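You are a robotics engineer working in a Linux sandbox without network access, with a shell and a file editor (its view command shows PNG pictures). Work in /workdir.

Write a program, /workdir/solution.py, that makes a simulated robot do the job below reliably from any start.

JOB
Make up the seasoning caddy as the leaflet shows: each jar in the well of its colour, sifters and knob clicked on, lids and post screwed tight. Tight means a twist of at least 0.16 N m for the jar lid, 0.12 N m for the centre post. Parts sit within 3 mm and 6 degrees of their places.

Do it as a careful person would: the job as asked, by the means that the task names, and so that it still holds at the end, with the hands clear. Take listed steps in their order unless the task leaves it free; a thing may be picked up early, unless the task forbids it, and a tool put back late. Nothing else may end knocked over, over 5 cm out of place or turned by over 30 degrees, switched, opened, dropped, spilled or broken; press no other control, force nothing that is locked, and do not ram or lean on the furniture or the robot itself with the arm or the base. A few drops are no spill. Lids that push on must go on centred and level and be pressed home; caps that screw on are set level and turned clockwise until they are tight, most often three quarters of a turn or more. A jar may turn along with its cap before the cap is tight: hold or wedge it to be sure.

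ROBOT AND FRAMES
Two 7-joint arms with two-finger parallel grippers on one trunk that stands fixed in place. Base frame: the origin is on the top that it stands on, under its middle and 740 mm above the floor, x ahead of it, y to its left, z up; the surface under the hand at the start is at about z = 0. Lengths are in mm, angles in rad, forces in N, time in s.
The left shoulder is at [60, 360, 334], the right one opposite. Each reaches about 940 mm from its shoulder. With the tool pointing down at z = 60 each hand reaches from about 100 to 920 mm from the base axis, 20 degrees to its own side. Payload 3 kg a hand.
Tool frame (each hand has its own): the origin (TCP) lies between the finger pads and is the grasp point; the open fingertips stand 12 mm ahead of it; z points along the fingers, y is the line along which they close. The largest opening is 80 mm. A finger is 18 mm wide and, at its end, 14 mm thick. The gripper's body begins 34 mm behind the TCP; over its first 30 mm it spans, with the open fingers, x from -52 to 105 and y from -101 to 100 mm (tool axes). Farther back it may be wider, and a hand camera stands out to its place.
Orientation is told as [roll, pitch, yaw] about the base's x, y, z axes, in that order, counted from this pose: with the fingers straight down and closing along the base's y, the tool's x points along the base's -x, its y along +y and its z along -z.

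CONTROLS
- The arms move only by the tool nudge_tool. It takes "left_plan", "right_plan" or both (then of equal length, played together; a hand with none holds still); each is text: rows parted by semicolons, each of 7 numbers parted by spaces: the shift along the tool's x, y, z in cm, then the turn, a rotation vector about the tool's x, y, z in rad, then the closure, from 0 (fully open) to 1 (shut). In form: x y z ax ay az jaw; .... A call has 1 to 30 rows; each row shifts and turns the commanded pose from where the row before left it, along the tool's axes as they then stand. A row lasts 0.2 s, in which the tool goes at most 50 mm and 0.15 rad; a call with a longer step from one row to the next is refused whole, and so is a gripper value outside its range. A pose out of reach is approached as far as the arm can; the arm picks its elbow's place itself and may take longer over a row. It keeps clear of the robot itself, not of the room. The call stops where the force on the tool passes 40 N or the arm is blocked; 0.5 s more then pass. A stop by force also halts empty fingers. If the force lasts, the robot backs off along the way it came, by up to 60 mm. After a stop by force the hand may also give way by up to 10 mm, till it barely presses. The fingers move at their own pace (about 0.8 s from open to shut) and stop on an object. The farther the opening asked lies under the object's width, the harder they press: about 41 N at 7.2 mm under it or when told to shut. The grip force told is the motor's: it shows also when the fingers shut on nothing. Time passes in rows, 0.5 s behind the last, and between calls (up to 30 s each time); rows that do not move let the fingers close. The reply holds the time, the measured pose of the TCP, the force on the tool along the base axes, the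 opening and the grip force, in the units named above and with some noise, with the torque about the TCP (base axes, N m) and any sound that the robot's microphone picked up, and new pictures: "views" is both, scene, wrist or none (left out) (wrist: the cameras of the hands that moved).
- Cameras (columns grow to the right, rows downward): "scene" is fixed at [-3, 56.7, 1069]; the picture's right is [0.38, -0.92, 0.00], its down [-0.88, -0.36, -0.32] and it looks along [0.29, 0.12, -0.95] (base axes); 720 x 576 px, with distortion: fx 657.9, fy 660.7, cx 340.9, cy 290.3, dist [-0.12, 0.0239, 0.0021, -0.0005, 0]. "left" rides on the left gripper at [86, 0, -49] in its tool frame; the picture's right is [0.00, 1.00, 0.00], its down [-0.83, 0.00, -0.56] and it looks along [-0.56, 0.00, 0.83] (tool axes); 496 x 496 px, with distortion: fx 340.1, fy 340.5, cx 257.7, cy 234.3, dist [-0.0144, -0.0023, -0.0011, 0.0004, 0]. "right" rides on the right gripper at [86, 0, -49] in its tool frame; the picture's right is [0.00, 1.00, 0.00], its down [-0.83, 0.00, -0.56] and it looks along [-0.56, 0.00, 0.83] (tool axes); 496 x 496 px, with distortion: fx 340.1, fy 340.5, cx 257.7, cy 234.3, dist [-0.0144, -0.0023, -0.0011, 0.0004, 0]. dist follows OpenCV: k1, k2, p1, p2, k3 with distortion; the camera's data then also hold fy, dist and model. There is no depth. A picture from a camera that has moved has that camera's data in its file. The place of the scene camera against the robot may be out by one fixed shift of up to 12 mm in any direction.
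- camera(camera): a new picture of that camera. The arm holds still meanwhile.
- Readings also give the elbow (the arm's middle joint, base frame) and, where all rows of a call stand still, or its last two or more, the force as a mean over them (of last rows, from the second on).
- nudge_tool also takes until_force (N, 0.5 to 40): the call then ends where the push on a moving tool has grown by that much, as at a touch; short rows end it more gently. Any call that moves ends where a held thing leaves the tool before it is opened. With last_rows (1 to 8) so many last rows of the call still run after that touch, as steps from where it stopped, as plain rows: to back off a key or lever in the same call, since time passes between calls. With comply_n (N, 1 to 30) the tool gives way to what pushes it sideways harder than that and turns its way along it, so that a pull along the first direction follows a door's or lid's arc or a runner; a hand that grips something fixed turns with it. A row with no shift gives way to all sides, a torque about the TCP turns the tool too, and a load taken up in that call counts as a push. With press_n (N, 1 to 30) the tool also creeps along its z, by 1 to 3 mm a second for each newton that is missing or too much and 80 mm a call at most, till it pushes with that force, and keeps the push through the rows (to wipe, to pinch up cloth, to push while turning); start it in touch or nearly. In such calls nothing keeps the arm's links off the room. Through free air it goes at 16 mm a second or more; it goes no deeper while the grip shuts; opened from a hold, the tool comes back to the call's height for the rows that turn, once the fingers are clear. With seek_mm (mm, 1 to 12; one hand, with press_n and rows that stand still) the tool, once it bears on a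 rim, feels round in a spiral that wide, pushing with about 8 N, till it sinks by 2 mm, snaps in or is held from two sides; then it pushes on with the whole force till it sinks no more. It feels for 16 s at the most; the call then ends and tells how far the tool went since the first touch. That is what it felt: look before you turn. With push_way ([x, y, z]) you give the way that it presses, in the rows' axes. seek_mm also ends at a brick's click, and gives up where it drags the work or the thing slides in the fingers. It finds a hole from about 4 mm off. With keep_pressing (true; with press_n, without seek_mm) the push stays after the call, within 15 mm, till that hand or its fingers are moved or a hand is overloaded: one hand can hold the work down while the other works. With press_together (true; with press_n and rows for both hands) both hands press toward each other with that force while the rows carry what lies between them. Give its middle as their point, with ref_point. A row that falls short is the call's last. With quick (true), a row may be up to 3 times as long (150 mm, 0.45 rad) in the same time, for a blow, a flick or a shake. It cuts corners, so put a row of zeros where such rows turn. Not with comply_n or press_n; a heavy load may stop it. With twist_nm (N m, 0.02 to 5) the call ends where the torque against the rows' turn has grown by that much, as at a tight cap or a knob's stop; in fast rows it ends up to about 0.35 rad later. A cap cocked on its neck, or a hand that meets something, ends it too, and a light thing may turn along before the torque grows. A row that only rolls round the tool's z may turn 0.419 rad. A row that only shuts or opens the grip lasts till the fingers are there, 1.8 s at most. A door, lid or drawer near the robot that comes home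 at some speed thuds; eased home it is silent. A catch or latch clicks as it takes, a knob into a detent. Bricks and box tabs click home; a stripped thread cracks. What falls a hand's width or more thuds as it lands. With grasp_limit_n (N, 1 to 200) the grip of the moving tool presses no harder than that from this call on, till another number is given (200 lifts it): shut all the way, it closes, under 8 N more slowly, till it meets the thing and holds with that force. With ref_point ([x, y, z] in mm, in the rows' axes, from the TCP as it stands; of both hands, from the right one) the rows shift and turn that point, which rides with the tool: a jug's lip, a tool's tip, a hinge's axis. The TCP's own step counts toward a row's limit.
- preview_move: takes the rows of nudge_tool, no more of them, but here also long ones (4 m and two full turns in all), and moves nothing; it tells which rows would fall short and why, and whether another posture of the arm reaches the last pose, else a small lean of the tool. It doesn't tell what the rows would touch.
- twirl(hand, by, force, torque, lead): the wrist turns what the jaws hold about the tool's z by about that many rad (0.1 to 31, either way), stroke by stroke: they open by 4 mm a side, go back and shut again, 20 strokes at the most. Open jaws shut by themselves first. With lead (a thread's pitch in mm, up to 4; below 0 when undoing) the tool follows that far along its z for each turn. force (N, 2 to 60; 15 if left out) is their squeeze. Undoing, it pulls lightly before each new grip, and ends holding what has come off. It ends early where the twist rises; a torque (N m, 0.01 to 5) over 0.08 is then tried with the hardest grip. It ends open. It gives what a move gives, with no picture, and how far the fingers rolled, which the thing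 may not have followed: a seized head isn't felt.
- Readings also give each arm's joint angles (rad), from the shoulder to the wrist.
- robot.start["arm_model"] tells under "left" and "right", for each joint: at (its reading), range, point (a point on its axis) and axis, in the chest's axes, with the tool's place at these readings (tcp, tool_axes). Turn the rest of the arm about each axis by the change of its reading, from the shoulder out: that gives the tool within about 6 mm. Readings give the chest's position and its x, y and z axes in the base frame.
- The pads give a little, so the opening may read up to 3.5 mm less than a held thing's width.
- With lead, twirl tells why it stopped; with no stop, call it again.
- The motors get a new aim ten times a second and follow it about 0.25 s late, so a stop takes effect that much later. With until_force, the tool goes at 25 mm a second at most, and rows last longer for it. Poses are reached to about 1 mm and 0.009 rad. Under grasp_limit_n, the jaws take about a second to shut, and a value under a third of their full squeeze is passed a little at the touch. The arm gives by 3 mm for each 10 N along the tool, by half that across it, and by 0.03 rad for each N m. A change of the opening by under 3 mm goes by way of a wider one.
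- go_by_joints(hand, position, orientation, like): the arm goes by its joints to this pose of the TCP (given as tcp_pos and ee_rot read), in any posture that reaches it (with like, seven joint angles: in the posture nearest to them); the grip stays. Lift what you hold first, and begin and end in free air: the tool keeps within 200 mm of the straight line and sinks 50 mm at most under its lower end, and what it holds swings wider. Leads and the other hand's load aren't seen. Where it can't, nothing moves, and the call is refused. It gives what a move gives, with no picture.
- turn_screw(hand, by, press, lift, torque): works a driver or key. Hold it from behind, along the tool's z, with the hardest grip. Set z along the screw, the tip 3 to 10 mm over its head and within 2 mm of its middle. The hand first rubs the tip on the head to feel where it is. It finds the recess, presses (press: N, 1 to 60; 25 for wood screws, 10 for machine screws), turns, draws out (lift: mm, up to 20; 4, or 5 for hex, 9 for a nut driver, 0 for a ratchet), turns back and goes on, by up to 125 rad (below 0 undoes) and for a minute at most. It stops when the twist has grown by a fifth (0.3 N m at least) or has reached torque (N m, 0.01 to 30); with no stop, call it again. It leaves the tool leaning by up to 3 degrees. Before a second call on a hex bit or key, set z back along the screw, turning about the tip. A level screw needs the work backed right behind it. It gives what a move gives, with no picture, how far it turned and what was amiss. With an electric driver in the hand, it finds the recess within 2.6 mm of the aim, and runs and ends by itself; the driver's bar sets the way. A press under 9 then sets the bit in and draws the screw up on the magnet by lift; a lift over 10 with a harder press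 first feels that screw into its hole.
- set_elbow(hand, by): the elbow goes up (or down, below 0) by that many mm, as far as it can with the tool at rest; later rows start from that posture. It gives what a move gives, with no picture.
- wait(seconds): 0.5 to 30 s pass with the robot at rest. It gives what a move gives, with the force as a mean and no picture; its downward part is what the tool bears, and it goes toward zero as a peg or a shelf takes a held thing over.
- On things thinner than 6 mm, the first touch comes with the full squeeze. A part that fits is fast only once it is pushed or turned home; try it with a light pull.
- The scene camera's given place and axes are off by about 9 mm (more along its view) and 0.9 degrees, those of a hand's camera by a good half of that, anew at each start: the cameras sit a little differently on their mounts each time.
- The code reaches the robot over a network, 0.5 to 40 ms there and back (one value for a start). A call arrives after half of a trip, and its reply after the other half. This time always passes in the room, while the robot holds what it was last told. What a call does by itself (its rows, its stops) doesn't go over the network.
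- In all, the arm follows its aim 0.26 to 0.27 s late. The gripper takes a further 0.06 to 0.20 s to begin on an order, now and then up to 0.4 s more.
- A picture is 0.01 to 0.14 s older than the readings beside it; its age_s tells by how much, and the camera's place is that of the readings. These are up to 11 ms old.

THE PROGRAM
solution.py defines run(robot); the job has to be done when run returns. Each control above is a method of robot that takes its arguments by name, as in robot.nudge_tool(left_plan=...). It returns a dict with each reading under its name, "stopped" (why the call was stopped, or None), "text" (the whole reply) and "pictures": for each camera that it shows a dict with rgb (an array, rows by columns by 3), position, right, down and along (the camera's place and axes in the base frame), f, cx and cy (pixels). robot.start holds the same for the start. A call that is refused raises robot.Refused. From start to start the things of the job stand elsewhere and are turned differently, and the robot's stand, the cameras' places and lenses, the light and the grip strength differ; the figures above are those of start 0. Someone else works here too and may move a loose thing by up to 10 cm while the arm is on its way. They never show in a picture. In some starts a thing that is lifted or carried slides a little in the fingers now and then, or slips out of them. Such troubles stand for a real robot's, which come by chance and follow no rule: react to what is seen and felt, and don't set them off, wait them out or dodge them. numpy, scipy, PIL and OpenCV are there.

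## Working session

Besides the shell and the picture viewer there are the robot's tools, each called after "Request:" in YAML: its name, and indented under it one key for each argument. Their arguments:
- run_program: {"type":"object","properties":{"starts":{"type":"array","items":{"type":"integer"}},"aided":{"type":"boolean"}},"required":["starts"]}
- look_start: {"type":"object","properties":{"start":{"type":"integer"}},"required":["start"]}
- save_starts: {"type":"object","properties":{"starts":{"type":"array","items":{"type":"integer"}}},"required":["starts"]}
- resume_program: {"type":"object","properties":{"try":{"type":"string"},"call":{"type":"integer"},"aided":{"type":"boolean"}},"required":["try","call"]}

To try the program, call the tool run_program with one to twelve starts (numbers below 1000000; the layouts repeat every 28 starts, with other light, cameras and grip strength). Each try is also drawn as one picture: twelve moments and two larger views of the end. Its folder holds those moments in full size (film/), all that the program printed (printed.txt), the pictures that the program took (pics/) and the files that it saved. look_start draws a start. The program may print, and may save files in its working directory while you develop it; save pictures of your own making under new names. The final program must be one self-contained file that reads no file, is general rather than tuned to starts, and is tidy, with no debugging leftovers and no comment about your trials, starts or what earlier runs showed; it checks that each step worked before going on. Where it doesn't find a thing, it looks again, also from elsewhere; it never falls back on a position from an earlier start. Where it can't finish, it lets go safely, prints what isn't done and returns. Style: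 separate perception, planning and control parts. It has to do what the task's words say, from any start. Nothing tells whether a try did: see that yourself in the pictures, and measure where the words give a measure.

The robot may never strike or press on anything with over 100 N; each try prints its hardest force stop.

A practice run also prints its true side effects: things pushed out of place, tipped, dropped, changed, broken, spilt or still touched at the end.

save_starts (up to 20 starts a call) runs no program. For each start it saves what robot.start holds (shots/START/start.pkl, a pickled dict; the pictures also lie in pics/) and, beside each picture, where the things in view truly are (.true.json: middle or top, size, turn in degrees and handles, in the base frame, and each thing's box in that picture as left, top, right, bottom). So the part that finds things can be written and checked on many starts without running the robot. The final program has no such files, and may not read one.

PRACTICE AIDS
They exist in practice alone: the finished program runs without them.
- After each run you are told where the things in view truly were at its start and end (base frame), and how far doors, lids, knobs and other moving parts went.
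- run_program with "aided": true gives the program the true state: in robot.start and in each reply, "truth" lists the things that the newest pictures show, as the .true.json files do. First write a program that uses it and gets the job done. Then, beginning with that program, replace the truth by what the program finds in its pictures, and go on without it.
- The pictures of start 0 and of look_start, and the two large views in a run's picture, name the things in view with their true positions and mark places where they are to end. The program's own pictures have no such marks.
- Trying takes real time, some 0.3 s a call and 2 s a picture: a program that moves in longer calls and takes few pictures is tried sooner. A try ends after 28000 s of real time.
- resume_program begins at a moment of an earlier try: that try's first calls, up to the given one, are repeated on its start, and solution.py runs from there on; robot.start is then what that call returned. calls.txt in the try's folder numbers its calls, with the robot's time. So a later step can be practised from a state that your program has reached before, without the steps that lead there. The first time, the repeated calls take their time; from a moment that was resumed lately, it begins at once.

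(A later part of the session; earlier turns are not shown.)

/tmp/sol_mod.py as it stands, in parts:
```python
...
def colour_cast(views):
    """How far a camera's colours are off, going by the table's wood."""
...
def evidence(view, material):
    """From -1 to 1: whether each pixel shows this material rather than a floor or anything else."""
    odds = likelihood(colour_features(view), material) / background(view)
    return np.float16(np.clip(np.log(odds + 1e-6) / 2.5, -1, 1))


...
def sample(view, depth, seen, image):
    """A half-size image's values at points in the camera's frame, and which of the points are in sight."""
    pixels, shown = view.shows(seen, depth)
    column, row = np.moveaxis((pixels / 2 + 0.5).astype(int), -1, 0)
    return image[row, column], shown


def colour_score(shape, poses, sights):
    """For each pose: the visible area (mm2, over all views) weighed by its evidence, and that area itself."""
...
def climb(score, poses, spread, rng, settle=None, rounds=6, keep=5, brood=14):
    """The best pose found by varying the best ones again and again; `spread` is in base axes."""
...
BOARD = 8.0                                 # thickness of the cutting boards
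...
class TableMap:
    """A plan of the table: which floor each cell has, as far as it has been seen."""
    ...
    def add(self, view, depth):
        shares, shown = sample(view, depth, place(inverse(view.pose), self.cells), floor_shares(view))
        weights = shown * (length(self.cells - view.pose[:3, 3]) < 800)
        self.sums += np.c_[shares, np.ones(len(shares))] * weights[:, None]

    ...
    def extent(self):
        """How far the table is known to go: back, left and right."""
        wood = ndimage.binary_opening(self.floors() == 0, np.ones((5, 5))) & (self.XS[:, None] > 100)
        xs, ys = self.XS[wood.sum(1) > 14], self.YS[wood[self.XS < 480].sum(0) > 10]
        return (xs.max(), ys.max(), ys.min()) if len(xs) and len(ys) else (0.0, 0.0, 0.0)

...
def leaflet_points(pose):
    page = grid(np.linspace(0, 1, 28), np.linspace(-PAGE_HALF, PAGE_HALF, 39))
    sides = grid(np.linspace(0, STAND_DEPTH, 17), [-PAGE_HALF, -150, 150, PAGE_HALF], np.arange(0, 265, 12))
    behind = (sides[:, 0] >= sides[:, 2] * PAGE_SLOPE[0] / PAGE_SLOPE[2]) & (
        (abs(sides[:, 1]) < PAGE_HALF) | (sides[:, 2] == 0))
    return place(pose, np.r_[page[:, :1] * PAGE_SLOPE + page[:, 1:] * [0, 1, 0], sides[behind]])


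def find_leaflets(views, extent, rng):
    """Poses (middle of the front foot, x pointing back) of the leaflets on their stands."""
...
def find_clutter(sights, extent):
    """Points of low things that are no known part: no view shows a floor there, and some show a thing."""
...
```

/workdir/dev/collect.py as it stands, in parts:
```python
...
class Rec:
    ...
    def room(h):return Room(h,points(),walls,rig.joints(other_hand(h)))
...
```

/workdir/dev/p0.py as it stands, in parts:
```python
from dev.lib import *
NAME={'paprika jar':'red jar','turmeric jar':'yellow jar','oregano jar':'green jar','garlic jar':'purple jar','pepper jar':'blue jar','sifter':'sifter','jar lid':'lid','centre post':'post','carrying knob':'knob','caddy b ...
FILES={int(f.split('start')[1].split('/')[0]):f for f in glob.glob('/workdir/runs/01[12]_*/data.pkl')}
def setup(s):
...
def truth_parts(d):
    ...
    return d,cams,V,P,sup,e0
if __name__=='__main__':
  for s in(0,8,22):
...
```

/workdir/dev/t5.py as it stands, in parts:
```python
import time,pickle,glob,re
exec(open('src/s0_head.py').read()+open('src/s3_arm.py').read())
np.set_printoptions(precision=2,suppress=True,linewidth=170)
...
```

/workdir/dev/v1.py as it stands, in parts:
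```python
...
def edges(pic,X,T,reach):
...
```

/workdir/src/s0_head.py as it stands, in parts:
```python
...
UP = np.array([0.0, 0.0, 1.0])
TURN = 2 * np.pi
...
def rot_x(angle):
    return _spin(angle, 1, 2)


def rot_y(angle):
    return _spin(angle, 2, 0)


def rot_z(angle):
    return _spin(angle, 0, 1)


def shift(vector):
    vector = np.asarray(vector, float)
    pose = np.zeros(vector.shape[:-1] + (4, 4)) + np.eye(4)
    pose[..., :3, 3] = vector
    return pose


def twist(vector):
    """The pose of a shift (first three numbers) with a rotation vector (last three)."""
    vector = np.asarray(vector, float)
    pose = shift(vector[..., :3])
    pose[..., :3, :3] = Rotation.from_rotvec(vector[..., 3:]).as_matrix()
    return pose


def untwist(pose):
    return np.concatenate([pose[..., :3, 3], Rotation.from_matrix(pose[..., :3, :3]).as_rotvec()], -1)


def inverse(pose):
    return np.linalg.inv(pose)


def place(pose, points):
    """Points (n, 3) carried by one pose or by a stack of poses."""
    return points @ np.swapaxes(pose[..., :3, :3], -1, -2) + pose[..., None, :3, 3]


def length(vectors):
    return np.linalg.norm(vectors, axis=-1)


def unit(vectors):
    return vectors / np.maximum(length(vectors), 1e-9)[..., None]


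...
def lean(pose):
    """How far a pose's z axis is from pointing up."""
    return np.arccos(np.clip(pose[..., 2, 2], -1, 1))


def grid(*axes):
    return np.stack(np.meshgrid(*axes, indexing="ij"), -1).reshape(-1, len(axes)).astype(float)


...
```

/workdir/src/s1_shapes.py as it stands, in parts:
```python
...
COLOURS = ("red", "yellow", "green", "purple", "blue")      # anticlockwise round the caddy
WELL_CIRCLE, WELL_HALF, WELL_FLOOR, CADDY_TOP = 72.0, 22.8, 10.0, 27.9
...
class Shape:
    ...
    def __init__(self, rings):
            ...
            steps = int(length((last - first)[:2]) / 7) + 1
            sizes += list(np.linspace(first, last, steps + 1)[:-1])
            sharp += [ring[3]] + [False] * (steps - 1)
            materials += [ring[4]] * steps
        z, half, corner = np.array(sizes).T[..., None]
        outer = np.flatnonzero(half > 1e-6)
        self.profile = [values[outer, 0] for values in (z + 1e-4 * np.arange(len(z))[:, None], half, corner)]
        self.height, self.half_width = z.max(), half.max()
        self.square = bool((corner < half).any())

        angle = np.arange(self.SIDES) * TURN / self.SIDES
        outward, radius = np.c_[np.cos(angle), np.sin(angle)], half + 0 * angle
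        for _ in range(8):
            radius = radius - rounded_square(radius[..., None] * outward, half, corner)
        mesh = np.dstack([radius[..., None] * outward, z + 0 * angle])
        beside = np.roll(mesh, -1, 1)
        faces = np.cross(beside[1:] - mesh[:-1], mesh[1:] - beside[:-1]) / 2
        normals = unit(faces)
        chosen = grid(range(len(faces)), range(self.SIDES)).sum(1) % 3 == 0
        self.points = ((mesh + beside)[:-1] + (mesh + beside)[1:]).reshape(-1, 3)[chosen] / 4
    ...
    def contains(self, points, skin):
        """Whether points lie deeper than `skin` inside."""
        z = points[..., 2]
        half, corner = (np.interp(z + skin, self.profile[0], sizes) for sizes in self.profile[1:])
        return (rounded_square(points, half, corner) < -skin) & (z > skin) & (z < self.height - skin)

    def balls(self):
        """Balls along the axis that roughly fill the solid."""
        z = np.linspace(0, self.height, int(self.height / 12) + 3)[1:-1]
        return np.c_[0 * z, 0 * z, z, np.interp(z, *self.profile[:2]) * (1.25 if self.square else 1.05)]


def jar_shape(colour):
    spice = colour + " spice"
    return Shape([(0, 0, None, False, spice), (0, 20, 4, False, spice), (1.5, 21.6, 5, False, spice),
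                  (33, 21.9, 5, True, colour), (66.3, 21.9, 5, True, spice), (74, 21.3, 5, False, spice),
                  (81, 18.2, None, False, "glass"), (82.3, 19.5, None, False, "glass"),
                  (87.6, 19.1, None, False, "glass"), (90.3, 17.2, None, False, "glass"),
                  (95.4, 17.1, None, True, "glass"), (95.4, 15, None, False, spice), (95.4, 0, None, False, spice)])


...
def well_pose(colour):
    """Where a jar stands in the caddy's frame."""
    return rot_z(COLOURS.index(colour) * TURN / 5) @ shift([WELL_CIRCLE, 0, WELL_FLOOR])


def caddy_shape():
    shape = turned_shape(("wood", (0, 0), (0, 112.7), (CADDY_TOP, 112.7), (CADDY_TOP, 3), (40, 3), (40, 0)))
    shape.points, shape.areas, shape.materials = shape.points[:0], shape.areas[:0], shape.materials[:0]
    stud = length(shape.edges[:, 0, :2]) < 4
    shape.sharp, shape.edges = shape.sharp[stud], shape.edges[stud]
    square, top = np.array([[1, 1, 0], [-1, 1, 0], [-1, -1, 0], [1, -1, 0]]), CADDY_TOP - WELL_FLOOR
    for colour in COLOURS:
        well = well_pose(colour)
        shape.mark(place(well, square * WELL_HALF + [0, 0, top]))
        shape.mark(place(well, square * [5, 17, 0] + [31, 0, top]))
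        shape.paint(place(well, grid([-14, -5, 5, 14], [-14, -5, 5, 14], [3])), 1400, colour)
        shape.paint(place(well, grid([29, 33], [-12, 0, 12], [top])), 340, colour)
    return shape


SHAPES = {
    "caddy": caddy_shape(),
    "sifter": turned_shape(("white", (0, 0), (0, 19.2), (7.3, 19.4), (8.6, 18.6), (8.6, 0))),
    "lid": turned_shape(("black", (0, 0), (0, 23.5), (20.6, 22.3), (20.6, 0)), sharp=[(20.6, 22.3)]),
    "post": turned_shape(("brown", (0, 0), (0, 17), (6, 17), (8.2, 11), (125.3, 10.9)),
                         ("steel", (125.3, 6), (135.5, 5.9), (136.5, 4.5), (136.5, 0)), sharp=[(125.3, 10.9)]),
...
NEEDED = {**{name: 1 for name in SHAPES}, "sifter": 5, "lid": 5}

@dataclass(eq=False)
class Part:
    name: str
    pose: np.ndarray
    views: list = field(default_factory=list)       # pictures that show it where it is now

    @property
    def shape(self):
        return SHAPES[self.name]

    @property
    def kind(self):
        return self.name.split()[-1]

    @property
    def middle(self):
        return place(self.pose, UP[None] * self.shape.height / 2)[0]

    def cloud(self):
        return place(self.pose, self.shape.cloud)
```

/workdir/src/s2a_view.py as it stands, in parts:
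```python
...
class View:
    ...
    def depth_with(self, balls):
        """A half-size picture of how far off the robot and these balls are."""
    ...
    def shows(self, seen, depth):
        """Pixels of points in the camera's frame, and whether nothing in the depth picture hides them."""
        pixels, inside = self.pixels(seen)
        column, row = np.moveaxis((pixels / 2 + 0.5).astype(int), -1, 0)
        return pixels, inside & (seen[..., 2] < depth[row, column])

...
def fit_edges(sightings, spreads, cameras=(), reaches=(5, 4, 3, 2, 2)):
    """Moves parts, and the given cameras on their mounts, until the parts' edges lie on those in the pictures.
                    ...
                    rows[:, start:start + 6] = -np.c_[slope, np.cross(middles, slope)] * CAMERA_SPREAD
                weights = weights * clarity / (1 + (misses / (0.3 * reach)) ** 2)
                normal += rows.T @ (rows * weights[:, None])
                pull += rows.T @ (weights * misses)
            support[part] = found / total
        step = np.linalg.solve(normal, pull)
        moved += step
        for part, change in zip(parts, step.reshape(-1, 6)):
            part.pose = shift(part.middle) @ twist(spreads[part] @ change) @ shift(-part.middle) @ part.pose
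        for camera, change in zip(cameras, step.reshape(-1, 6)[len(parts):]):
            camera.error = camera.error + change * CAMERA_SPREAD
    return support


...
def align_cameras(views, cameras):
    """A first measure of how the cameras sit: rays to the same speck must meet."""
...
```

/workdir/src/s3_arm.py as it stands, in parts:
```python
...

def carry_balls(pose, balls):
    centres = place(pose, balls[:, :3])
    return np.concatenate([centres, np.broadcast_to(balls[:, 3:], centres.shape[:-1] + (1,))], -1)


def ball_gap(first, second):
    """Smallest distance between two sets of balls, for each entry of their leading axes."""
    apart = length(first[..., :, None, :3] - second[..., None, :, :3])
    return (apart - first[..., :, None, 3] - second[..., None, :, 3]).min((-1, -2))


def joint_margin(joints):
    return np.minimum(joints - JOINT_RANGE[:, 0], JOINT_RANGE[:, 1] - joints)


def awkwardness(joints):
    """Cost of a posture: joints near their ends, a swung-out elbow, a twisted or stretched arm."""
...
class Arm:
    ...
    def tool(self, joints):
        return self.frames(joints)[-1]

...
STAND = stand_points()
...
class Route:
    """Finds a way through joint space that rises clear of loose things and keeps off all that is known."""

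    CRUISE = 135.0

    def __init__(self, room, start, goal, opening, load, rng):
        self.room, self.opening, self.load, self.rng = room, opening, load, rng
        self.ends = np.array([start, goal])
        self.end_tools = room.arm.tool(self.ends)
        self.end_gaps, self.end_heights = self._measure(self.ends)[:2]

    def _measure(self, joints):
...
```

```bash
cd /workdir; cut -c1-330 runs/009_start19/printed.txt | grep -v -E '^\[(move|  corr|grip)' | sed -e 's/q=\[[^]]*\]//' -e 's/real=[0-9.]*//' | head -60; echo ------; cut -c1-380 runs/010_start19/printed.txt | grep -v -E '^\[(move|  corr|grip|goto)' | sed -e 's/q=\[[^]]*\]//' -e 's/real=[0-9.]*//' -e 's/err=[^F]*//' | head -40
```

```text
   TRUTH {'name': 'oregano jar', 'centre': [475.0, 332.0, 22.0], 'size': [44.0, 44.0, 96.0], 'yaw': -57.0, 'tilt': 90, 'foot_top_z': [0.0, 44.0]}
[down] t=28.6  left p=[237.7   9.   76.2] e=[-0.002  0.499 -1.574] err=[ 0.84 -0.94 12.8 ] [-0.001  0.002 -0.002] F=[-0.1, 0.0, 0.7] T=[-0.01, -0.02, 0.0] op=43.7 gf=40.1  stopped=stopped in row 7 (left hand): the force on the tool changed by as much as was asked; the c
   TRUTH {'name': 'paprika jar', 'centre': [238.0, 9.0, 58.0], 'size': [44.0, 44.0, 96.0], 'yaw': 0.0, 'tilt': 0, 'foot_top_z': [10.0, 106.0]}
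   TRUTH {'name': 'paprika jar', 'centre': [238.0, 10.0, 58.0], 'size': [44.0, 44.0, 96.0], 'yaw': 0.0, 'tilt': 0, 'foot_top_z': [10.0, 106.0]}
[touch] t=38.3  left p=[ 237.3 -183.4   23.1] e=[ 0.002  0.503 -1.295] err=[-0.124  0.658  5.66 ] [-0.    -0.    -0.002] F=[0.1, 0.0, 0.7] T=[-0.04, 0.04, -0.02] op=55.5 gf=0.0  stopped=stopped in row 6 (left hand): the force on the tool changed by as much as was asked;
[down] t=47.6  left p=[241.1   8.8 118.4] e=[ 0.002  0.503 -1.295] err=[ 0.336 -1.242  9.24 ] [ 0.001  0.    -0.002] F=[-0.1, -1.0, 0.3] T=[0.0, -0.02, -0.01] op=37.5 gf=39.9  stopped=stopped in row 4 (left hand): the force on the tool changed by as much as was asked; t
   TRUTH {'name': 'sifter', 'centre': [118.0, 53.0, 5.0], 'size': [39.0, 39.0, 9.0], 'yaw': 106.0, 'tilt': 0, 'foot_top_z': [0.0, 9.0]}
   TRUTH {'name': 'sifter', 'centre': [50.0, -211.0, 5.0], 'size': [39.0, 39.0, 9.0], 'yaw': 174.0, 'tilt': 0, 'foot_top_z': [0.0, 9.0]}
   TRUTH {'name': 'sifter', 'centre': [521.0, -217.0, 5.0], 'size': [39.0, 39.0, 9.0], 'yaw': -115.0, 'tilt': 0, 'foot_top_z': [0.0, 9.0]}
   TRUTH {'name': 'sifter', 'centre': [240.0, 12.0, 107.0], 'size': [39.0, 39.0, 9.0], 'yaw': 83.0, 'tilt': 45, 'foot_top_z': [86.0, 127.0]}
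   TRUTH {'name': 'sifter', 'centre': [414.0, -500.0, 5.0], 'size': [39.0, 39.0, 9.0], 'yaw': -98.0, 'tilt': 0, 'foot_top_z': [0.0, 9.0]}
[down12] t=49.2  left p=[241.4   8.5 117.7] e=[ 0.001  0.501 -1.295] err=[ 0.3 -0.3  7.3] [-0.002  0.     0.   ] F=[0.5, -1.1, 1.2] T=[-0.05, -0.06, -0.01] op=37.2 gf=40.2  stopped=stopped in row 5 (left hand): the force on the tool changed by as much as was asked; the 
   TRUTH {'name': 'sifter', 'centre': [118.0, 53.0, 5.0], 'size': [39.0, 39.0, 9.0], 'yaw': 106.0, 'tilt': 0, 'foot_top_z': [0.0, 9.0]}
   TRUTH {'name': 'sifter', 'centre': [50.0, -211.0, 5.0], 'size': [39.0, 39.0, 9.0], 'yaw': 174.0, 'tilt': 0, 'foot_top_z': [0.0, 9.0]}
   TRUTH {'name': 'sifter', 'centre': [521.0, -217.0, 5.0], 'size': [39.0, 39.0, 9.0], 'yaw': -115.0, 'tilt': 0, 'foot_top_z': [0.0, 9.0]}
   TRUTH {'name': 'sifter', 'centre': [236.0, -49.0, 33.0], 'size': [39.0, 39.0, 9.0], 'yaw': -92.0, 'tilt': 180, 'foot_top_z': [28.0, 37.0]}
   TRUTH {'name': 'sifter', 'centre': [414.0, -500.0, 5.0], 'size': [39.0, 39.0, 9.0], 'yaw': -98.0, 'tilt': 0, 'foot_top_z': [0.0, 9.0]}
[down] t=65.1  left p=[239.    9.9 126.6] e=[-0.005  0.499 -0.499] err=[ 1.1  -0.32 25.76] [-0.004  0.001  0.003] F=[-0.4, -0.5, 0.5] T=[0.03, 0.0, -0.02] op=0.0 gf=31.1  stopped=stopped in row 3 (left hand): the force on the tool changed by as much as was asked; the commanded
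   TRUTH {'name': 'jar lid', 'centre': [345.0, -225.0, 19.0], 'size': [47.0, 47.0, 21.0], 'yaw': -88.0, 'tilt': 0, 'foot_top_z': [8.0, 29.0]}
   TRUTH {'name': 'jar lid', 'centre': [405.0, -368.0, 19.0], 'size': [47.0, 47.0, 21.0], 'yaw': -118.0, 'tilt': 0, 'foot_top_z': [8.0, 29.0]}
   TRUTH {'name': 'jar lid', 'centre': [118.0, -207.0, 11.0], 'size': [47.0, 47.0, 21.0], 'yaw': -63.0, 'tilt': 0, 'foot_top_z': [0.0, 21.0]}
   TRUTH {'name': 'jar lid', 'centre': [422.0, -222.0, 18.0], 'size': [47.0, 47.0, 21.0], 'yaw': -176.0, 'tilt': 19, 'foot_top_z': [0.0, 36.0]}
   TRUTH {'name': 'jar lid', 'centre': [277.0, -336.0, 19.0], 'size': [47.0, 47.0, 21.0], 'yaw': 159.0, 'tilt': 0, 'foot_top_z': [8.0, 29.0]}
[stroke] t=68.5  left p=[236.8  10.5 125.5] e=[-0.002  0.504 -1.805] err=[-0.8  0.2 -0.3] [ 0.004  0.001 -0.004] F=[0.5, 0.8, 0.4] T=[0.0, 0.02, -0.03] op=0.0 gf=31.1  stopped=None
[stroke] t=77.0  left p=[238.5  10.8 126.7] e=[ 0.004  0.506 -1.803] err=[0.9 0.5 1.6] [ 0.005 -0.005 -0.005] F=[-0.1, -1.0, 1.2] T=[-0.01, 0.03, 0.03] op=0.0 gf=30.3  stopped=None
[stroke] t=85.5  left p=[238.4  11.  126.2] e=[-0.002  0.503 -1.803] err=[0.8 0.7 0.7] [ 0.003  0.001 -0.002] F=[0.5, 0.0, 0.6] T=[0.0, 0.02, 0.0] op=0.1 gf=31.2  stopped=None
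[stroke] t=93.8  left p=[237.8  11.4 124.6] e=[ 0.003  0.502 -1.803] err=[ 0.2  1.1 -0. ] [ 0.001 -0.003 -0.004] F=[-0.3, 0.3, 0.7] T=[0.0, 0.0, -0.01] op=0.0 gf=27.9  stopped=None
[stroke] t=102.4  left p=[237.5  11.5 122.9] e=[-0.003  0.503 -1.803] err=[-0.1  1.2 -0.9] [ 0.004  0.002 -0.002] F=[-0.7, -0.1, 0.1] T=[0.0, 0.0, 0.02] op=0.0 gf=27.7  stopped=None
[stroke] t=110.9  left p=[237.   11.7 121. ] e=[-0.003  0.504 -1.805] err=[-0.6  1.4 -1.1] [ 0.004  0.002 -0.004] F=[-0.7, -0.2, 0.2] T=[0.01, 0.0, -0.01] op=0.1 gf=30.9  stopped=None
[stroke] t=119.5  left p=[237.2  10.1 121. ] e=[-0.002  0.508 -1.801] err=[-0.4 -0.2  0.9] [ 0.008 -0.    -0.   ] F=[2.4, 0.3, 6.5] T=[-0.01, -0.1, -0.01] op=0.0 gf=29.0  stopped=None
[stroke] t=128.4  left p=[238.5   7.9 125.3] e=[ 0.     0.501 -1.796] err=[ 0.9 -2.4  3.5] [ 0.001 -0.     0.004] F=[0.8, -3.8, 11.4] T=[-0.03, 0.09, 0.07] op=0.0 gf=28.1  stopped=None
[stroke] t=137.7  left p=[237.3   9.4 124.2] e=[ 0.002  0.499 -1.796] err=[-0.3 -0.9  2.6] [-0.001 -0.001  0.003] F=[1.5, -2.9, 8.2] T=[0.0, 0.11, 0.03] op=0.0 gf=31.2  stopped=None
   TRUTH {'name': 'jar lid', 'centre': [345.0, -225.0, 19.0], 'size': [47.0, 47.0, 21.0], 'yaw': -88.0, 'tilt': 0, 'foot_top_z': [8.0, 29.0]}
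   TRUTH {'name': 'jar lid', 'centre': [405.0, -368.0, 19.0], 'size': [47.0, 47.0, 21.0], 'yaw': -118.0, 'tilt': 0, 'foot_top_z': [8.0, 29.0]}
   TRUTH {'name': 'jar lid', 'centre': [118.0, -207.0, 11.0], 'size': [47.0, 47.0, 21.0], 'yaw': -63.0, 'tilt': 0, 'foot_top_z': [0.0, 21.0]}
   TRUTH {'name': 'jar lid', 'centre': [422.0, -222.0, 18.0], 'size': [47.0, 47.0, 21.0], 'yaw': -176.0, 'tilt': 19, 'foot_top_z': [0.0, 36.0]}
   TRUTH {'name': 'jar lid', 'centre': [277.0, -336.0, 19.0], 'size': [47.0, 47.0, 21.0], 'yaw': 159.0, 'tilt': 0, 'foot_top_z': [8.0, 29.0]}
   TRUTH {'name': 'paprika jar', 'centre': [230.0, 21.0, 63.0], 'size': [44.0, 44.0, 96.0], 'yaw': 0.0, 'tilt': 16, 'foot_top_z': [9.0, 118.0]}
   TRUTH {'name': 'caddy base', 'centre': [309.0, 13.0, 20.0], 'size': [225.0, 226.0, 40.0], 'yaw': -91.0, 'tilt': 0, 'foot_top_z': [0.0, 40.0]}
.
.
.
.
.
.
.
.
.
.
.
.
.
.
.
.
.
.
.
.
.
------
[down] t=17.9  left p=[238.7   9.9  70.1] e=[ 0.     0.003 -1.574] F=[-0.6, 0.6, -1.0] T=[0.01, -0.01, 0.02] op=0.0 gf=28.0  stopped=None
[touch] t=24.8  left p=[ 236.1 -180.9   20.3] e=[-0.002  0.002 -1.199] F=[-0.8, 0.6, 0.8] T=[0.01, -0.04, 0.0] op=57.7 gf=0.1  stopped=stopped in row 5 (left hand): the force on the tool changed by as much as was asked; the commanded pose now lies on the row's line, as far along as
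[down] t=32.4  left p=[238.   10.9 121.8] e=[ 0.001  0.    -1.201] F=[-0.4, -0.2, -0.3] T=[0.04, 0.0, 0.01] op=37.4 gf=39.6  stopped=None
[down] t=33.7  left p=[238.   11.  119.4] e=[ 0.001  0.    -1.201] F=[-0.5, 0.1, 0.1] T=[-0.01, 0.03, 0.0] op=37.4 gf=40.0  stopped=None
[down] t=35.0  left p=[237.9  10.8 116.9] e=[ 0.001  0.    -1.201] F=[-0.1, -1.1, -0.3] T=[-0.04, 0.02, 0.0] op=37.4 gf=39.9  stopped=None
[down] t=36.4  left p=[238.   10.9 115.3] e=[ 0.001  0.    -1.201] F=[-0.2, 0.2, 0.7] T=[0.0, 0.0, 0.0] op=37.4 gf=39.7  stopped=None
[down] t=37.7  left p=[237.8  11.  113. ] e=[ 0.001  0.    -1.201] F=[0.3, -1.3, -0.2] T=[-0.04, 0.02, -0.02] op=37.4 gf=39.7  stopped=None
[down] t=39.0  left p=[237.8  11.  111.2] e=[ 0.001  0.    -1.201] F=[-0.6, 0.0, 0.3] T=[0.0, -0.02, 0.01] op=37.4 gf=40.2  stopped=None
[down] t=40.4  left p=[237.4  10.2 108.4] e=[ 0.001  0.    -1.201] F=[0.4, -0.4, 0.7] T=[0.03, 0.0, -0.01] op=37.4 gf=39.5  stopped=None
[down] t=54.7  left p=[237.8  10.7 103.6] e=[0.    0.005 0.197] F=[0.6, 0.7, 0.3] T=[-0.01, 0.02, 0.02] op=45.7 gf=39.9  stopped=None
[stroke] t=60.9  left p=[237.9   9.7 104.3] e=[-0.002 -0.003 -2.597] F=[-0.9, -0.3, 0.3] T=[0.0, -0.02, 0.06] op=45.7 gf=39.7  stopped=None
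[stroke] t=71.2  left p=[237.5  10.4 106.1] e=[-0.004  0.002 -2.6  ] F=[-0.9, 0.2, 0.3] T=[-0.04, 0.0, -0.05] op=0.2 gf=31.0  stopped=None
[stroke] t=81.9  left p=[237.   10.8 108.6] e=[-0.003  0.002 -2.6  ] F=[-0.4, 0.8, 0.2] T=[-0.01, 0.01, 0.01] op=0.1 gf=31.3  stopped=None
[stroke] t=93.1  left p=[236.9   9.6 111.2] e=[-0.004  0.    -2.604] F=[-1.0, 0.5, -0.7] T=[0.0, 0.01, 0.04] op=0.0 gf=29.4  stopped=None
[stroke] t=104.1  left p=[236.7  10.7 113.3] e=[ 0.     0.    -2.602] F=[0.4, 0.6, -0.6] T=[0.0, 0.02, -0.01] op=0.2 gf=31.4  stopped=None
   TRUTH {'name': 'paprika jar', 'centre': [256.0, 213.0, 56.0], 'size': [44.0, 44.0, 96.0], 'yaw': 61.0, 'tilt': 0, 'foot_top_z': [8.0, 104.0]}
[creep] t=109.8  left p=[236.5  10.2 115.1] e=[ 0.    -0.004  0.154] F=[0.6, -0.5, -0.3] T=[-0.03, -0.04, -0.01] op=0.0 gf=29.6  stopped=None
[creep] t=111.0  left p=[236.5  10.2 115. ] e=[ 0.    -0.004  0.105] F=[0.2, -0.1, 0.3] T=[0.0, -0.02, -0.04] op=0.0 gf=29.7  stopped=None
[creep] t=112.1  left p=[237.6   9.9 115.1] e=[ 0.    -0.003  0.054] F=[0.4, -0.8, 0.1] T=[0.01, -0.02, 0.01] op=0.0 gf=30.1  stopped=None
[creep] t=113.2  left p=[236.5  10.2 114.9] e=[ 0.    -0.004  0.003] F=[-0.9, 1.0, 0.1] T=[-0.02, -0.01, -0.02] op=0.0 gf=29.8  stopped=None
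[creep] t=114.4  left p=[237.   10.5 115.3] e=[ 0.    -0.003 -0.045] F=[-0.2, -0.2, 0.5] T=[0.01, 0.01, -0.03] op=0.0 gf=30.0  stopped=None
[creep] t=115.5  left p=[238.2  10.3 116.5] e=[ 0.    -0.004 -0.099] F=[-0.1, 0.1, -0.2] T=[0.0, -0.01, -0.03] op=0.0 gf=29.6  stopped=None
[creep] t=116.7  left p=[238.2  10.3 115.9] e=[ 0.    -0.003 -0.148] F=[0.3, 0.4, -0.9] T=[0.06, -0.04, -0.01] op=0.0 gf=29.3  stopped=None
[creep] t=117.8  left p=[238.2  10.3 115.9] e=[ 0.    -0.003 -0.199] F=[0.0, -0.5, 0.4] T=[-0.02, 0.0, 0.0] op=0.0 gf=29.0  stopped=None
[creep] t=118.9  left p=[237.3  10.5 115.6] e=[ 0.    -0.003 -0.251] F=[-0.7, 0.8, -0.6] T=[0.0, -0.01, 0.01] op=0.0 gf=29.6  stopped=None
[creep] t=120.0  left p=[237.5  10.2 114.9] e=[ 0.    -0.004 -0.3  ] F=[0.6, -0.2, -0.4] T=[0.02, 0.04, 0.01] op=0.0 gf=29.5  stopped=None
[creep] t=121.2  left p=[237.5  10.1 115.7] e=[ 0.    -0.004 -0.344] F=[-0.2, 0.0, 0.1] T=[-0.01, 0.0, 0.01] op=0.0 gf=29.6  stopped=None
[creep] t=122.3  left p=[237.5  10.  115.7] e=[ 0.    -0.003 -0.396] F=[0.0, -0.4, -0.4] T=[0.03, -0.02, 0.0] op=0.0 gf=29.8  stopped=None
[creep] t=123.5  left p=[237.5  10.1 115.6] e=[ 0.    -0.003 -0.445] F=[-0.5, 0.5, 0.2] T=[0.01, 0.01, 0.0] op=0.0 gf=29.3  stopped=None
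[creep] t=124.6  left p=[237.5  10.1 115.6] e=[ 0.    -0.003 -0.494] F=[1.1, 1.0, 0.6] T=[0.0, 0.02, -0.02] op=0.0 gf=29.4  stopped=None
   TRUTH {'name': 'caddy base', 'centre': [310.0, 10.0, 20.0], 'size': [225.0, 226.0, 40.0], 'yaw': -90.0, 'tilt': 0, 'foot_top_z': [0.0, 40.0]}
...................................................................................................
...................................................................................................
...................................................................................................
...................................................................................................
...................................................................................................
...................................................................................................
...................................................................................................
...................................................................................................
...................................................................................................
```

```bash
cd /workdir; python3 - <<'E'
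import re
p='src/s1_shapes.py';s=open(p).read()
i=s.index('@dataclass(eq=False)\nclass Part')
s=s[:i]+'''@dataclass(eq=False)
class Part:
    name: str
    pose: np.ndarray
    sights: list = field(default_factory=list)      # views, with depth pictures, of it where it is now
    base: "Part" = None                             # what it is mounted on

    @property
    def shape(self):
        return SHAPES[self.name]

    @property
    def kind(self):
        return self.name.split()[-1]

    @property
    def middle(self):
        return place(self.pose, UP[None] * self.shape.height / 2)[0]

    @property
    def stands(self):
        return lean(self.pose) < 1e-3

    def cloud(self):
        return place(self.pose, self.shape.cloud)

    def balls(self):
        return carry_balls(self.pose, self.shape.balls)

    def stack(self):
        """This part and all that it is mounted on, from the top down."""
        return [self] + (self.base.stack() if self.base else [])


@dataclass(eq=False)
class Seat:
    """Where a part of some name belongs."""
    name: str
    base: Part
    offset: np.ndarray

    @property
    def pose(self):
        return self.base.pose @ self.offset


def seats_for(kind, parts):
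    """The seats for one kind of part on what is mounted so far."""
    base_kind, height = {"jar": ("caddy", 0), "sifter": ("jar", 89.0), "lid": ("sifter", -10.0),
                         "post": ("caddy", CADDY_TOP), "knob": ("post", 125.4)}[kind]
    bases = [part for part in parts if part.kind == base_kind and part.stack()[-1].kind == "caddy"]
    if kind == "jar":
        return [Seat(colour + " jar", base, well_pose(colour)) for base in bases for colour in COLOURS]
    return [Seat(kind, base, shift(UP * height)) for base in bases]
'''
a=s.index('    def balls(self):\n        """Balls along');b=s.index('def jar_shape')
s=s[:a].rstrip()+'\n\n\n'+s[b:]
s=s.replace('''        self.square = bool((corner < half).any())
''','''        self.square = bool((corner < half).any())
        levels = np.linspace(0, self.height, int(self.height / 8) + 3)[1:-1]
        self.balls = np.c_[levels[:, None] * UP, np.interp(levels, *self.profile[:2]) * (1.2 if self.square else 1.03)]
''')
s=s.replace('''    square, top = np.array([[1, 1, 0]''','''    balls = grid(np.arange(-108, 109, 9), np.arange(-108, 109, 9), [CADDY_TOP - 5], [6.5])
    shape.balls = balls[length(balls[:, :2]) < 108]
    square, top = np.array([[1, 1, 0]''')
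open(p,'w').write(s)

p='src/s0_head.py';s=open(p).read()
s=s.replace('''def length(vectors):''','''def carry_balls(pose, balls):
    """The same for balls, which are rows of x, y, z and radius."""
    centres = place(pose, balls[:, :3])
    return np.concatenate([centres, np.broadcast_to(balls[:, 3:], centres.shape[:-1] + (1,))], -1)


def balls_at(points, radius):
    return np.c_[points, np.full(len(points), radius)]


def about(point, motion):
    """A motion given in base axes, with its turn made about a point."""
    return shift(point) @ motion @ shift(-np.asarray(point))


def length(vectors):''')
s=s.replace('''def grid(*axes):''','''def angle_between(first, second):
    return length(untwist(inverse(first) @ second)[..., 3:])


def turned_onto(axis, goal):
    """The least turn that brings one direction onto another."""
    normal = np.cross(axis, goal)
    return twist(np.r_[0, 0, 0, unit(normal) * np.arctan2(length(normal), axis @ goal)])


def grid(*axes):''')
s=s.rstrip()+'\n'
open(p,'w').write(s)

p='src/s3_arm.py';s=open(p).read()
a=s.index('def carry_balls');b=s.index('def ball_gap')
s='\n\n'+s[:a]+s[b:]
s=s.replace('CRUISE = 135.0','CRUISE = 120.0')
open(p,'w').write(s)
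p='src/s2a_view.py';s=open(p).read()
s=s.replace("part.pose = shift(part.middle) @ twist(spreads[part] @ change) @ shift(-part.middle) @ part.pose","part.pose = about(part.middle, twist(spreads[part] @ change)) @ part.pose")
open(p,'w').write(s)
E
cat > src/s2d_parts.py <<'E'


# ======================================================================================================
# Perception: finding the parts
# ======================================================================================================

ANY_WAY = np.diag([5, 5, 4, 0.15, 0.15, 0.15])
SLIDING = np.diag([4, 4, 0.1, 0, 0, 0.1])
FROM_AFAR, FROM_CLOSE = (4, 3, 3, 2, 2), (10, 7, 5, 3, 2, 2)     # pixels within which edges are sought


def resting_ways(name):
    """The turns in which a loose part may lie, in groups that look alike."""
    kind = name.split()[-1]
    ways = [rot_z(np.arange(3 if SHAPES[name].square else 1) * np.pi / 6)]
    if kind in ("jar", "post"):
        ways.append(rot_z(np.arange(20) * TURN / 20) @ rot_y(np.pi / 2))
    if kind == "knob":
        ways.append(rot_x([np.pi]))
    return ways


def likely_places(name, sights, cells, count):
    """Where in a plan of cells (rows, columns, xy) the colours of a part show from most sides."""
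    material, heights = {"sifter": ("white", [12]), "lid": ("black", [20]), "knob": ("brown", [18]),
                         "post": ("brown", [16, 70]), "caddy": ("purple", [20])}.get(
        name, (name.split()[0], [25, 52]))
    peaks = []
    for height in heights:
        points = np.dstack([cells, np.full(cells.shape[:2], height)]).reshape(-1, 3)
        total, seen = np.zeros((2, len(points)))
        for view, depth in sights:
            values, shown = sample(view, depth, place(inverse(view.pose), points), evidence(view, material))
            total += (1 + values) * shown
            seen += shown
        plan = ndimage.gaussian_filter((total / (seen + 0.5)).reshape(cells.shape[:2]), 1.0)
        best = (plan == ndimage.maximum_filter(plan, 9)) & (plan > 0.55)
        peaks += zip(plan[best], cells[best])
    places = []
    for _, cell in sorted(peaks, key=lambda peak: -peak[0]):
        if all(length(cell - other) > 22 for other in places):
            places.append(cell)
    return places[:count]


def in_sight(point, sights, most):
    """The nearest of the sights that show a point."""
    seen = [place(inverse(view.pose), point[None]) for view, _ in sights]
    order = sorted(range(len(sights)), key=lambda index: length(seen[index][0]))
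    return [sights[i] for i in order if sights[i][0].shows(seen[i] * 0.85, sights[i][1])[1][0]][:most]


def search_pose(name, starts, sights, floors, rng):
    """The pose of a loose part, near one of the starts, that its colours support best."""
    shape = SHAPES[name]
    centre = shift(UP * shape.height / 2)

    def drop(poses):
        lowest = (poses[:, 2, :3] @ (shape.cloud[::2] - centre[:3, 3]).T).min(1) + poses[:, 2, 3]
        return shift((np.clip(lowest, min(floors), max(floors)) - lowest)[:, None] * UP) @ poses

    def score(poses):
        return colour_score(shape, poses @ inverse(centre), sights)[0]

    rocking = 0.04 if name == "post" else 0.1
    return climb(score, drop(starts @ centre), [5, 5, 4, rocking, rocking, 0.15], rng, drop)[0] @ inverse(centre)


def grade(part, sights, spread, reaches):
    """Fits a part to its edges.  Returns how well edges and colours bear it out: above 0 it is there."""
    support = fit_edges({part: sights}, {part: spread}, reaches=reaches)[part]
    (score,), (area,) = colour_score(part.shape, part.pose[None], sights)
    return support + score / (area + 300) - 0.75


def levelled(part, floor, ray):
    """The pose of a part stood straight on a floor, on its foot or on its head; its middle moves along a ray."""
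    axis, middle = part.pose[:3, 2], part.middle
    straight = about(middle, turned_onto(axis, UP * np.sign(axis[2]))) @ part.pose
    return shift(ray * (floor + part.shape.height / 2 - middle[2]) / ray[2]) @ straight


def settle(part, floors, reaches):
    """Fits a loose part to its sights, level on one of the floors unless it clearly leans.  Returns its grade."""
    free = Part(part.name, part.pose)
    fits = [(grade(free, part.sights, ANY_WAY, reaches) - 0.06, free.pose)]
    if abs(free.pose[2, 2]) > 0.88:
        for floor in floors:
            level = Part(part.name, levelled(free, floor, free.middle - part.sights[0][0].pose[:3, 3]))
            fits.append((grade(level, part.sights, SLIDING, reaches[-4:]), level.pose))
    value, part.pose = max(fits, key=lambda fit: fit[0])
    return value


def identify(name, spot, sights, floors, rng):
    """The best fit of a loose part of this name near a spot: its grade and the part."""
    sights, fits = in_sight(np.r_[spot, 25], sights, 6), [(-np.inf, None)]
    for turns in resting_ways(name) if sights else []:
        along = np.arange(-48, 49, 16) if name == "post" and len(turns) > 1 else [0]
        starts = (turns[:, None] @ shift(grid([0], [0], along) - UP * SHAPES[name].height / 2)).reshape(-1, 4, 4)
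        starts = shift(grid([-8, 0, 8], [-8, 0, 8], [0]) + [*spot, 0])[:, None] @ starts
        part = Part(name, search_pose(name, starts.reshape(-1, 4, 4), sights, floors, rng), sights)
        near = length(sights[0][0].pose[:3, 3] - part.middle) < 300
        fits.append((settle(part, floors, FROM_CLOSE if near else FROM_AFAR), part))
    return max(fits, key=lambda fit: fit[0])


def search_caddy(starts, members, sights, rng):
    """The caddy's pose that the colours support best; `members` pairs shapes with their poses in its frame."""
    def score(poses):
        return sum(colour_score(shape, poses @ offset, sights)[0] for shape, offset in members)

    rough = np.concatenate([score(chunk) for chunk in np.array_split(starts, len(starts) // 500 + 1)])
    return climb(score, starts[np.argsort(-rough)[:12]], [6, 6, 0, 0, 0, 0.1], rng, rounds=7)[0]
E
cat > src/s2e_scene.py <<'E'


# ======================================================================================================
# Perception: all that is known of the scene
# ======================================================================================================

NEAR_WALLS = np.array([700.0, 540.0, -1300.0])      # back, left, right: counted as walls till more table is seen
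IN_FINGERS = np.diag([2.5, 0.3, 2.5, 0.015, 0.08, 0.015])


class Scene:
    """The table, the parts and the other things on it."""

    def __init__(self, rng):
        self.rng, self.table, self.parts = rng, TableMap(), []
        self.walls, self.floor = NEAR_WALLS, self.table.heights()
        self.leaflets = self.clutter = np.zeros((0, 3))

    @property
    def caddy(self):
        return next((part for part in self.parts if part.name == "caddy"), None)

    def lacking(self, name):
        return NEEDED[name] - sum(part.name == name for part in self.parts)

    def loose(self, name):
        return [part for part in self.parts if part.name == name and not part.base]

    def open_seats(self, kind):
        return [seat for seat in seats_for(kind, self.parts)
                if not any(part.name == seat.name and part.base is seat.base for part in self.parts)]

    def points(self, without=()):
        """Points on everything that stands on the table."""
        return np.concatenate([self.leaflets, self.clutter] + [p.cloud() for p in self.parts if p not in without])

    def sights(self, views, without=()):
        balls = np.concatenate([np.zeros((0, 4))] + [part.balls() for part in self.parts if part not in without])
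        return [(view, view.depth_with(balls)) for view in views]

    def floors_near(self, point):
        on_caddy = self.caddy and length(point[:2] - self.caddy.pose[:2, 3]) < self.caddy.shape.half_width
        return [CADDY_TOP] if on_caddy else [0.0, BOARD]

    def move(self, part, pose):
        """Gives a part a new pose; what is mounted on it goes along."""
        motion = pose @ inverse(part.pose)
        for other in self.parts:
            if part in other.stack():
                other.pose = motion @ other.pose

    def map_table(self, views):
        """Takes the cameras' colour casts, the table's plan and its walls from these views."""
        for cached in (colour_features, background, evidence, floor_shares):
            cached.cache_clear()
        for camera in {view.camera for view in views}:
            camera.cast = colour_cast([view for view in views if view.camera is camera])
        self.table = TableMap()
        for view in views:
            self.table.add(view, view.fixed_depth)
        self.walls = np.r_[np.maximum(NEAR_WALLS[:2], self.table.extent()[:2]), NEAR_WALLS[2]]
        self.floor = self.table.heights()

    def map_leaflets(self, views):
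        poses = find_leaflets(views, self.table.extent(), self.rng)
        self.leaflets = np.concatenate([np.zeros((0, 3))] + [leaflet_points(pose) for pose in poses])
        for view in views:
            view.fixed_depth = view.depth_with(balls_at(self.leaflets, 8))

    def map_clutter(self, views):
        self.clutter = find_clutter(self.sights(views), self.table.extent())
        self._clear_clutter(self.parts)

    def _clear_clutter(self, parts):
        """Forgets the clutter that these parts account for."""
        for part in parts:
            self.clutter = self.clutter[cKDTree(part.cloud()[:, :2]).query(self.clutter[:, :2])[0] > 24]

    def _cells(self, around, reach):
        back, left, right = self.table.extent()
        low, high = np.array([-60, right]), np.array([back, left])
        if around is not None:
            low, high = np.maximum(low, around[:2] - reach), np.minimum(high, around[:2] + reach)
        xs, ys = (np.arange(first, max(last, first + 12), 6) for first, last in zip(low, high))
        return grid(xs, ys).reshape(len(xs), -1, 2)

    def find_caddy(self, views):
        """Looks for the caddy anywhere in these views; tells whether it is there."""
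        sights, best = self.sights(views), (0.0, None)
        for spot in likely_places("caddy", sights, self._cells(None, 0), 4):
            starts = shift(np.r_[spot, 0]) @ rot_z(np.arange(36) * TURN / 36) @ inverse(well_pose("purple"))
            starts[:, 2, 3], near = 0, in_sight(np.r_[spot, 25], sights, 6)
            caddy = Part("caddy", search_caddy(starts, [(SHAPES["caddy"], np.eye(4))], near, self.rng), near)
            best = max(best, (grade(caddy, near, SLIDING, FROM_AFAR), caddy), key=lambda fit: fit[0])
        self.parts += [best[1]] if best[1] else []
        return best[1] is not None

    def refind_caddy(self, views, reach):
        """Looks for the caddy, with its jars, within `reach` of its last place; tells whether it is there."""
        caddy = self.caddy
        jars = [part for part in self.parts if part.base is caddy and part.kind == "jar"]
        members = [(part.shape, inverse(caddy.pose) @ part.pose) for part in [caddy] + jars]
        steps = np.arange(-reach, reach + 1, 12)
        x, y, yaw = grid(steps, steps, np.linspace(-1, 1, 7) * reach / 200).T
        sights = self.sights(views, [part for part in self.parts if caddy in part.stack()])
        self.move(caddy, search_caddy(shift(np.c_[x, y, 0 * x]) @ caddy.pose @ rot_z(yaw), members, sights, self.rng))
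        caddy.sights = self.sights(views, [caddy])
        fitted = Part("caddy", caddy.pose)
        value = grade(fitted, caddy.sights, SLIDING, FROM_CLOSE)
        self.move(caddy, fitted.pose)
        return value > 0

    def find(self, name, views, around=None, reach=0.0):
        """Looks for the lacking loose parts of a name, anywhere or within `reach` of a place."""
        sights, fits = self.sights(views), []
        for spot in likely_places(name, sights, self._cells(around, reach), self.lacking(name) + 5):
            if sum(value > 0.6 for value, _ in fits) >= self.lacking(name):
                break
            value, part = identify(name, spot, sights, self.floors_near(spot), self.rng)
            if value > 0.1 and not any(overlap(part, other) for _, other in fits):
                fits.append((value, part))
        fits.sort(key=lambda fit: length(fit[1].middle - self.caddy.middle) / 4000 - fit[0])
        for _, part in fits:
            if self.lacking(name) and not any(overlap(part, other) for other in self.parts):
                self.parts.append(part)
                self._clear_clutter([part])

    def confirm(self, part, view):
        """Whether a close view shows a part about where it is believed to be; if so it refines the pose."""
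        sights = self.sights([view], part.stack()[:-1] or [part])
        trial, fixed = Part(part.name, part.pose, sights), part.base or part is self.caddy
        if fixed:
            value = grade(trial, sights, SLIDING, FROM_CLOSE)
        else:
            value = settle(trial, self.floors_near(part.middle), FROM_CLOSE)
        if value < 0:
            return False
        if part.sights and length(trial.middle - part.middle) < (1.5 if fixed else 5):
            trial.sights = sights + part.sights[:3]
            if fixed:
                grade(trial, trial.sights, SLIDING, FROM_AFAR)
            else:
                settle(trial, self.floors_near(part.middle), FROM_AFAR)
        part.sights = trial.sights
        self.move(part, trial.pose)
        return True

    def calibrate(self, views, cameras):
        """Refines how the cameras sit, together with the places of the level parts."""
        parts = [part for part in self.parts if part.stands and part.kind in ("caddy", "sifter", "lid")]
        for part in parts:
            part.sights = in_sight(part.middle, self.sights(views, [part]), 8)
        for _ in range(2):
            fit_edges({part: part.sights for part in parts}, {part: SLIDING for part in parts}, cameras)


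def overlap(part, other):
    """Whether two fits claim the same room."""
    return other.shape.contains(place(inverse(other.pose), part.cloud()), 2).mean() > 0.1 or (
        length(part.middle - other.middle) < 20)


def held_pose(part, view, tool):
    """Where a close view shows a part that is believed to lie at its pose between the fingers, and the grade."""
    axes = np.kron(np.eye(2), tool[:3, :3])
    trial = Part(part.name, part.pose)
    return grade(trial, [(view, view.fixed_depth)], axes @ IN_FINGERS, (14, 10, 7, 5, 3, 2, 2)), trial.pose
E
cat > dev/p9.py <<'E'
from dev.p0 import *
def mask(v):
    col=np.concatenate([grid([60],[y],np.arange(140,380,30),[64]) for y in(360,-360)])
    v.fixed_depth=v.depth_with(np.r_[balls_at(STAND[::3],10),col])
def build(s):
    d,cams,A=setup(s)
    for v in A:mask(v)
    V=[v for v in A if v.tag in('start','side','survey')]
    S=Scene(np.random.default_rng(0));t=time.time()
    align_cameras(V,list(cams.values()));S.map_table(V);S.map_leaflets(V);t1=time.time()
    S.find_caddy(V)
    for n in ['purple jar','red jar','yellow jar','green jar','blue jar','post','knob','lid','sifter']:S.find(n,V)
    t2=time.time();S.map_clutter(V);t3=time.time()
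    for v in A:
        if v not in V:v.fixed_depth=v.depth_with(balls_at(S.leaflets,8))
    S.calibrate([v for v in A if v in V or v.tag=='caddy'],cams.values())
    print('==',s,'t',[round(x) for x in(t1-t,t2-t1,t3-t2,time.time()-t3)],'lacking',{n:S.lacking(n) for n in NEEDED if S.lacking(n)},'clutter',len(S.clutter))
    return d,cams,A,S
def match(p,TP):
    m=sorted(TP,key=lambda q:length(np.array(q.t['centre'][:2])-p.middle[:2]))[0];return m,p.middle-m.t['centre']
if __name__=='__main__':
  for s in map(int,sys.argv[1:]):
    d,cams,A,S=build(s);TP=truth_parts(d);out=[]
    pickle.dump((S,cams,A,d['truth']),open(f'/tmp/scene{s}.pkl','wb'))
    for p in S.parts:
        m,e=match(p,TP)
        if m.name!=p.name or length(e)>3 or abs(np.degrees(lean(p.pose))-m.t['tilt'])>3:out.append(f"{p.name}{'' if m.name==p.name else '?'+m.name} {e.round(0)} {np.degrees(lean(p.pose)):.0f}:{m.t['tilt']}")
    print('  ',' | '.join(out))
E
(python3 -m dev.p9 0 8 27 3 11 6 > /tmp/a.txt 2>&1 &  python3 -m dev.p9 7 10 18 21 22 13 > /tmp/b.txt 2>&1; wait); cat /tmp/a.txt /tmp/b.txt
```

```text
== 0 t [5, 14, 1, 2] lacking {} clutter 943
   purple jar [ 1. -1. -3.] 1:0 | red jar [ 0.  0. -7.] 87:90 | yellow jar [ 2.  0. -6.] 1:0 | green jar [ 0. -0. -4.] 89:90 | blue jar [ 1. -1. -8.] 0:0 | post [ 0. -1. -4.] 0:0 | knob?yellow jar [-65.  87. -41.] 0:0 | lid [ 0.  0. -3.] 12:14 | sifter [ 1. -0.  7.] 0:0 | sifter [-0. -0. -0.] 16:0 | sifter [ 0. -0.  1.] 15:0 | sifter [-0.  1.  4.] 15:0
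== 8 t [5, 15, 1, 3] lacking {} clutter 899
   red jar [-1. -2. -4.] 2:0 | yellow jar [-0. -2. -2.] 89:90 | green jar [-2. -2. -0.] 5:0 | knob [-1. -1. -2.] 4:24 | sifter [-0. -3. -0.] 14:0 | sifter [-1. -2.  1.] 17:0 | sifter [-1. -2.  1.] 20:0
== 27 t [5, 15, 1, 3] lacking {} clutter 906
   knob?red jar [102.  68. -34.] 0:0 | sifter [0. 0. 1.] 14:0 | sifter [-1.  1.  1.] 14:0 | sifter [-0. -0.  1.] 15:0
== 3 t [5, 16, 1, 2] lacking {} clutter 1376
   blue jar [-0.  0. -3.] 1:0 | post?red jar [-2. 66. 20.] 0:0 | knob?blue jar [ -12. -111.  -34.] 0:0 | lid [ 0.  0. -1.] 8:13 | lid [ -46. -441.    7.] 0:0 | sifter [-0.  0.  1.] 16:0 | sifter [ 0. -0.  2.] 15:0 | sifter [-0.  1.  1.] 17:0
== 11 t [5, 16, 1, 3] lacking {} clutter 885
   purple jar?blue jar [ 0.  1. -0.] 0:0 | red jar?lid [   4. -163.   41.] 19:13 | blue jar?sifter [  69. -421.   46.] 14:0 | sifter [-1.  2.  4.] 17:0 | sifter [-0.  1.  4.] 15:0 | sifter [-1.  1.  2.] 14:0 | sifter [-0.  1.  1.] 0:20
== 6 t [6, 16, 0, 2] lacking {} clutter 932
   red jar?lid [127. -83.  24.] 75:0 | green jar [ 0.  1. -3.] 0:0 | sifter [0. 1. 1.] 16:0 | sifter [0. 1. 1.] 16:0 | sifter [-0.  1. -0.] 14:0 | sifter [ 0. -0.  0.] 18:0
== 7 t [5, 18, 1, 3] lacking {} clutter 643
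   red jar?lid [  82. -131.   24.] 94:0 | blue jar [ 0.  0. -5.] 0:0 | post [-0.  0. -4.] 1:0 | knob [ 1. -1. -3.] 18:0 | lid [ 1.  1. -2.] 13:20 | lid [ 2.  0. -3.] 1:0 | sifter [ 1. -0.  3.] 15:0 | sifter [ 1.  1. -0.] 13:0 | sifter [1. 0. 3.] 13:0 | sifter?lid [ -45. -401.    1.] 0:0
== 10 t [5, 18, 0, 2] lacking {} clutter 1001
   red jar [-10.  16.  -1.] 87:90 | lid [ -97. -436.    7.] 0:0 | sifter [0. 0. 1.] 15:0 | sifter [-0.  0.  0.] 16:0 | sifter [ 0. -0. -1.] 11:0 | sifter [ 1.  0. -0.] 15:0 | sifter?lid [-101. -399.    5.] 19:0
== 18 t [4, 20, 1, 3] lacking {} clutter 1019
   blue jar [ 0.  1. -4.] 2:0 | lid [-2.  1. -3.] 1:0 | lid [ 1. -0.  1.] 0:17 | sifter [-2. -0.  3.] 14:0 | sifter [-1. -1.  2.] 15:0 | sifter [-0.  0.  2.] 0:18 | sifter?lid [  38. -426.    1.] 0:0
== 21 t [5, 19, 1, 2] lacking {} clutter 756
   purple jar [-0. -1. -4.] 1:0 | red jar?sifter [  -2. -153.   22.] 106:15 | blue jar [ 0. -1. -5.] 1:0 | post [-1. -1. -4.] 0:0 | knob [ 1. -1. -0.] 12:18 | sifter [-1. -1.  2.] 14:0 | sifter [-1. -0.  2.] 17:0 | sifter [ 1. -2.  0.] 12:0
== 22 t [5, 15, 1, 2] lacking {} clutter 1169
   lid [ 1. -1.  3.] 1:0 | lid [2. 2. 7.] 0:0 | sifter [-0. -1.  4.] 14:0 | sifter [-0. -0.  4.] 16:0 | sifter [-1. -0.  5.] 19:0 | sifter [-0.  0.  3.] 9:0
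== 13 t [4, 12, 0, 2] lacking {'red jar': 1} clutter 951
   green jar [-0.  0. -3.] 14:15 | post?purple jar [-63.  30.  20.] 0:0 | knob?purple jar [ -19. -110.  -34.] 0:0 | sifter [-0. -1. -0.] 15:0 | sifter [-0. -1. -0.] 15:0 | sifter [-1. -1. -0.] 16:0 | sifter [-1. -0. -1.] 16:0
```

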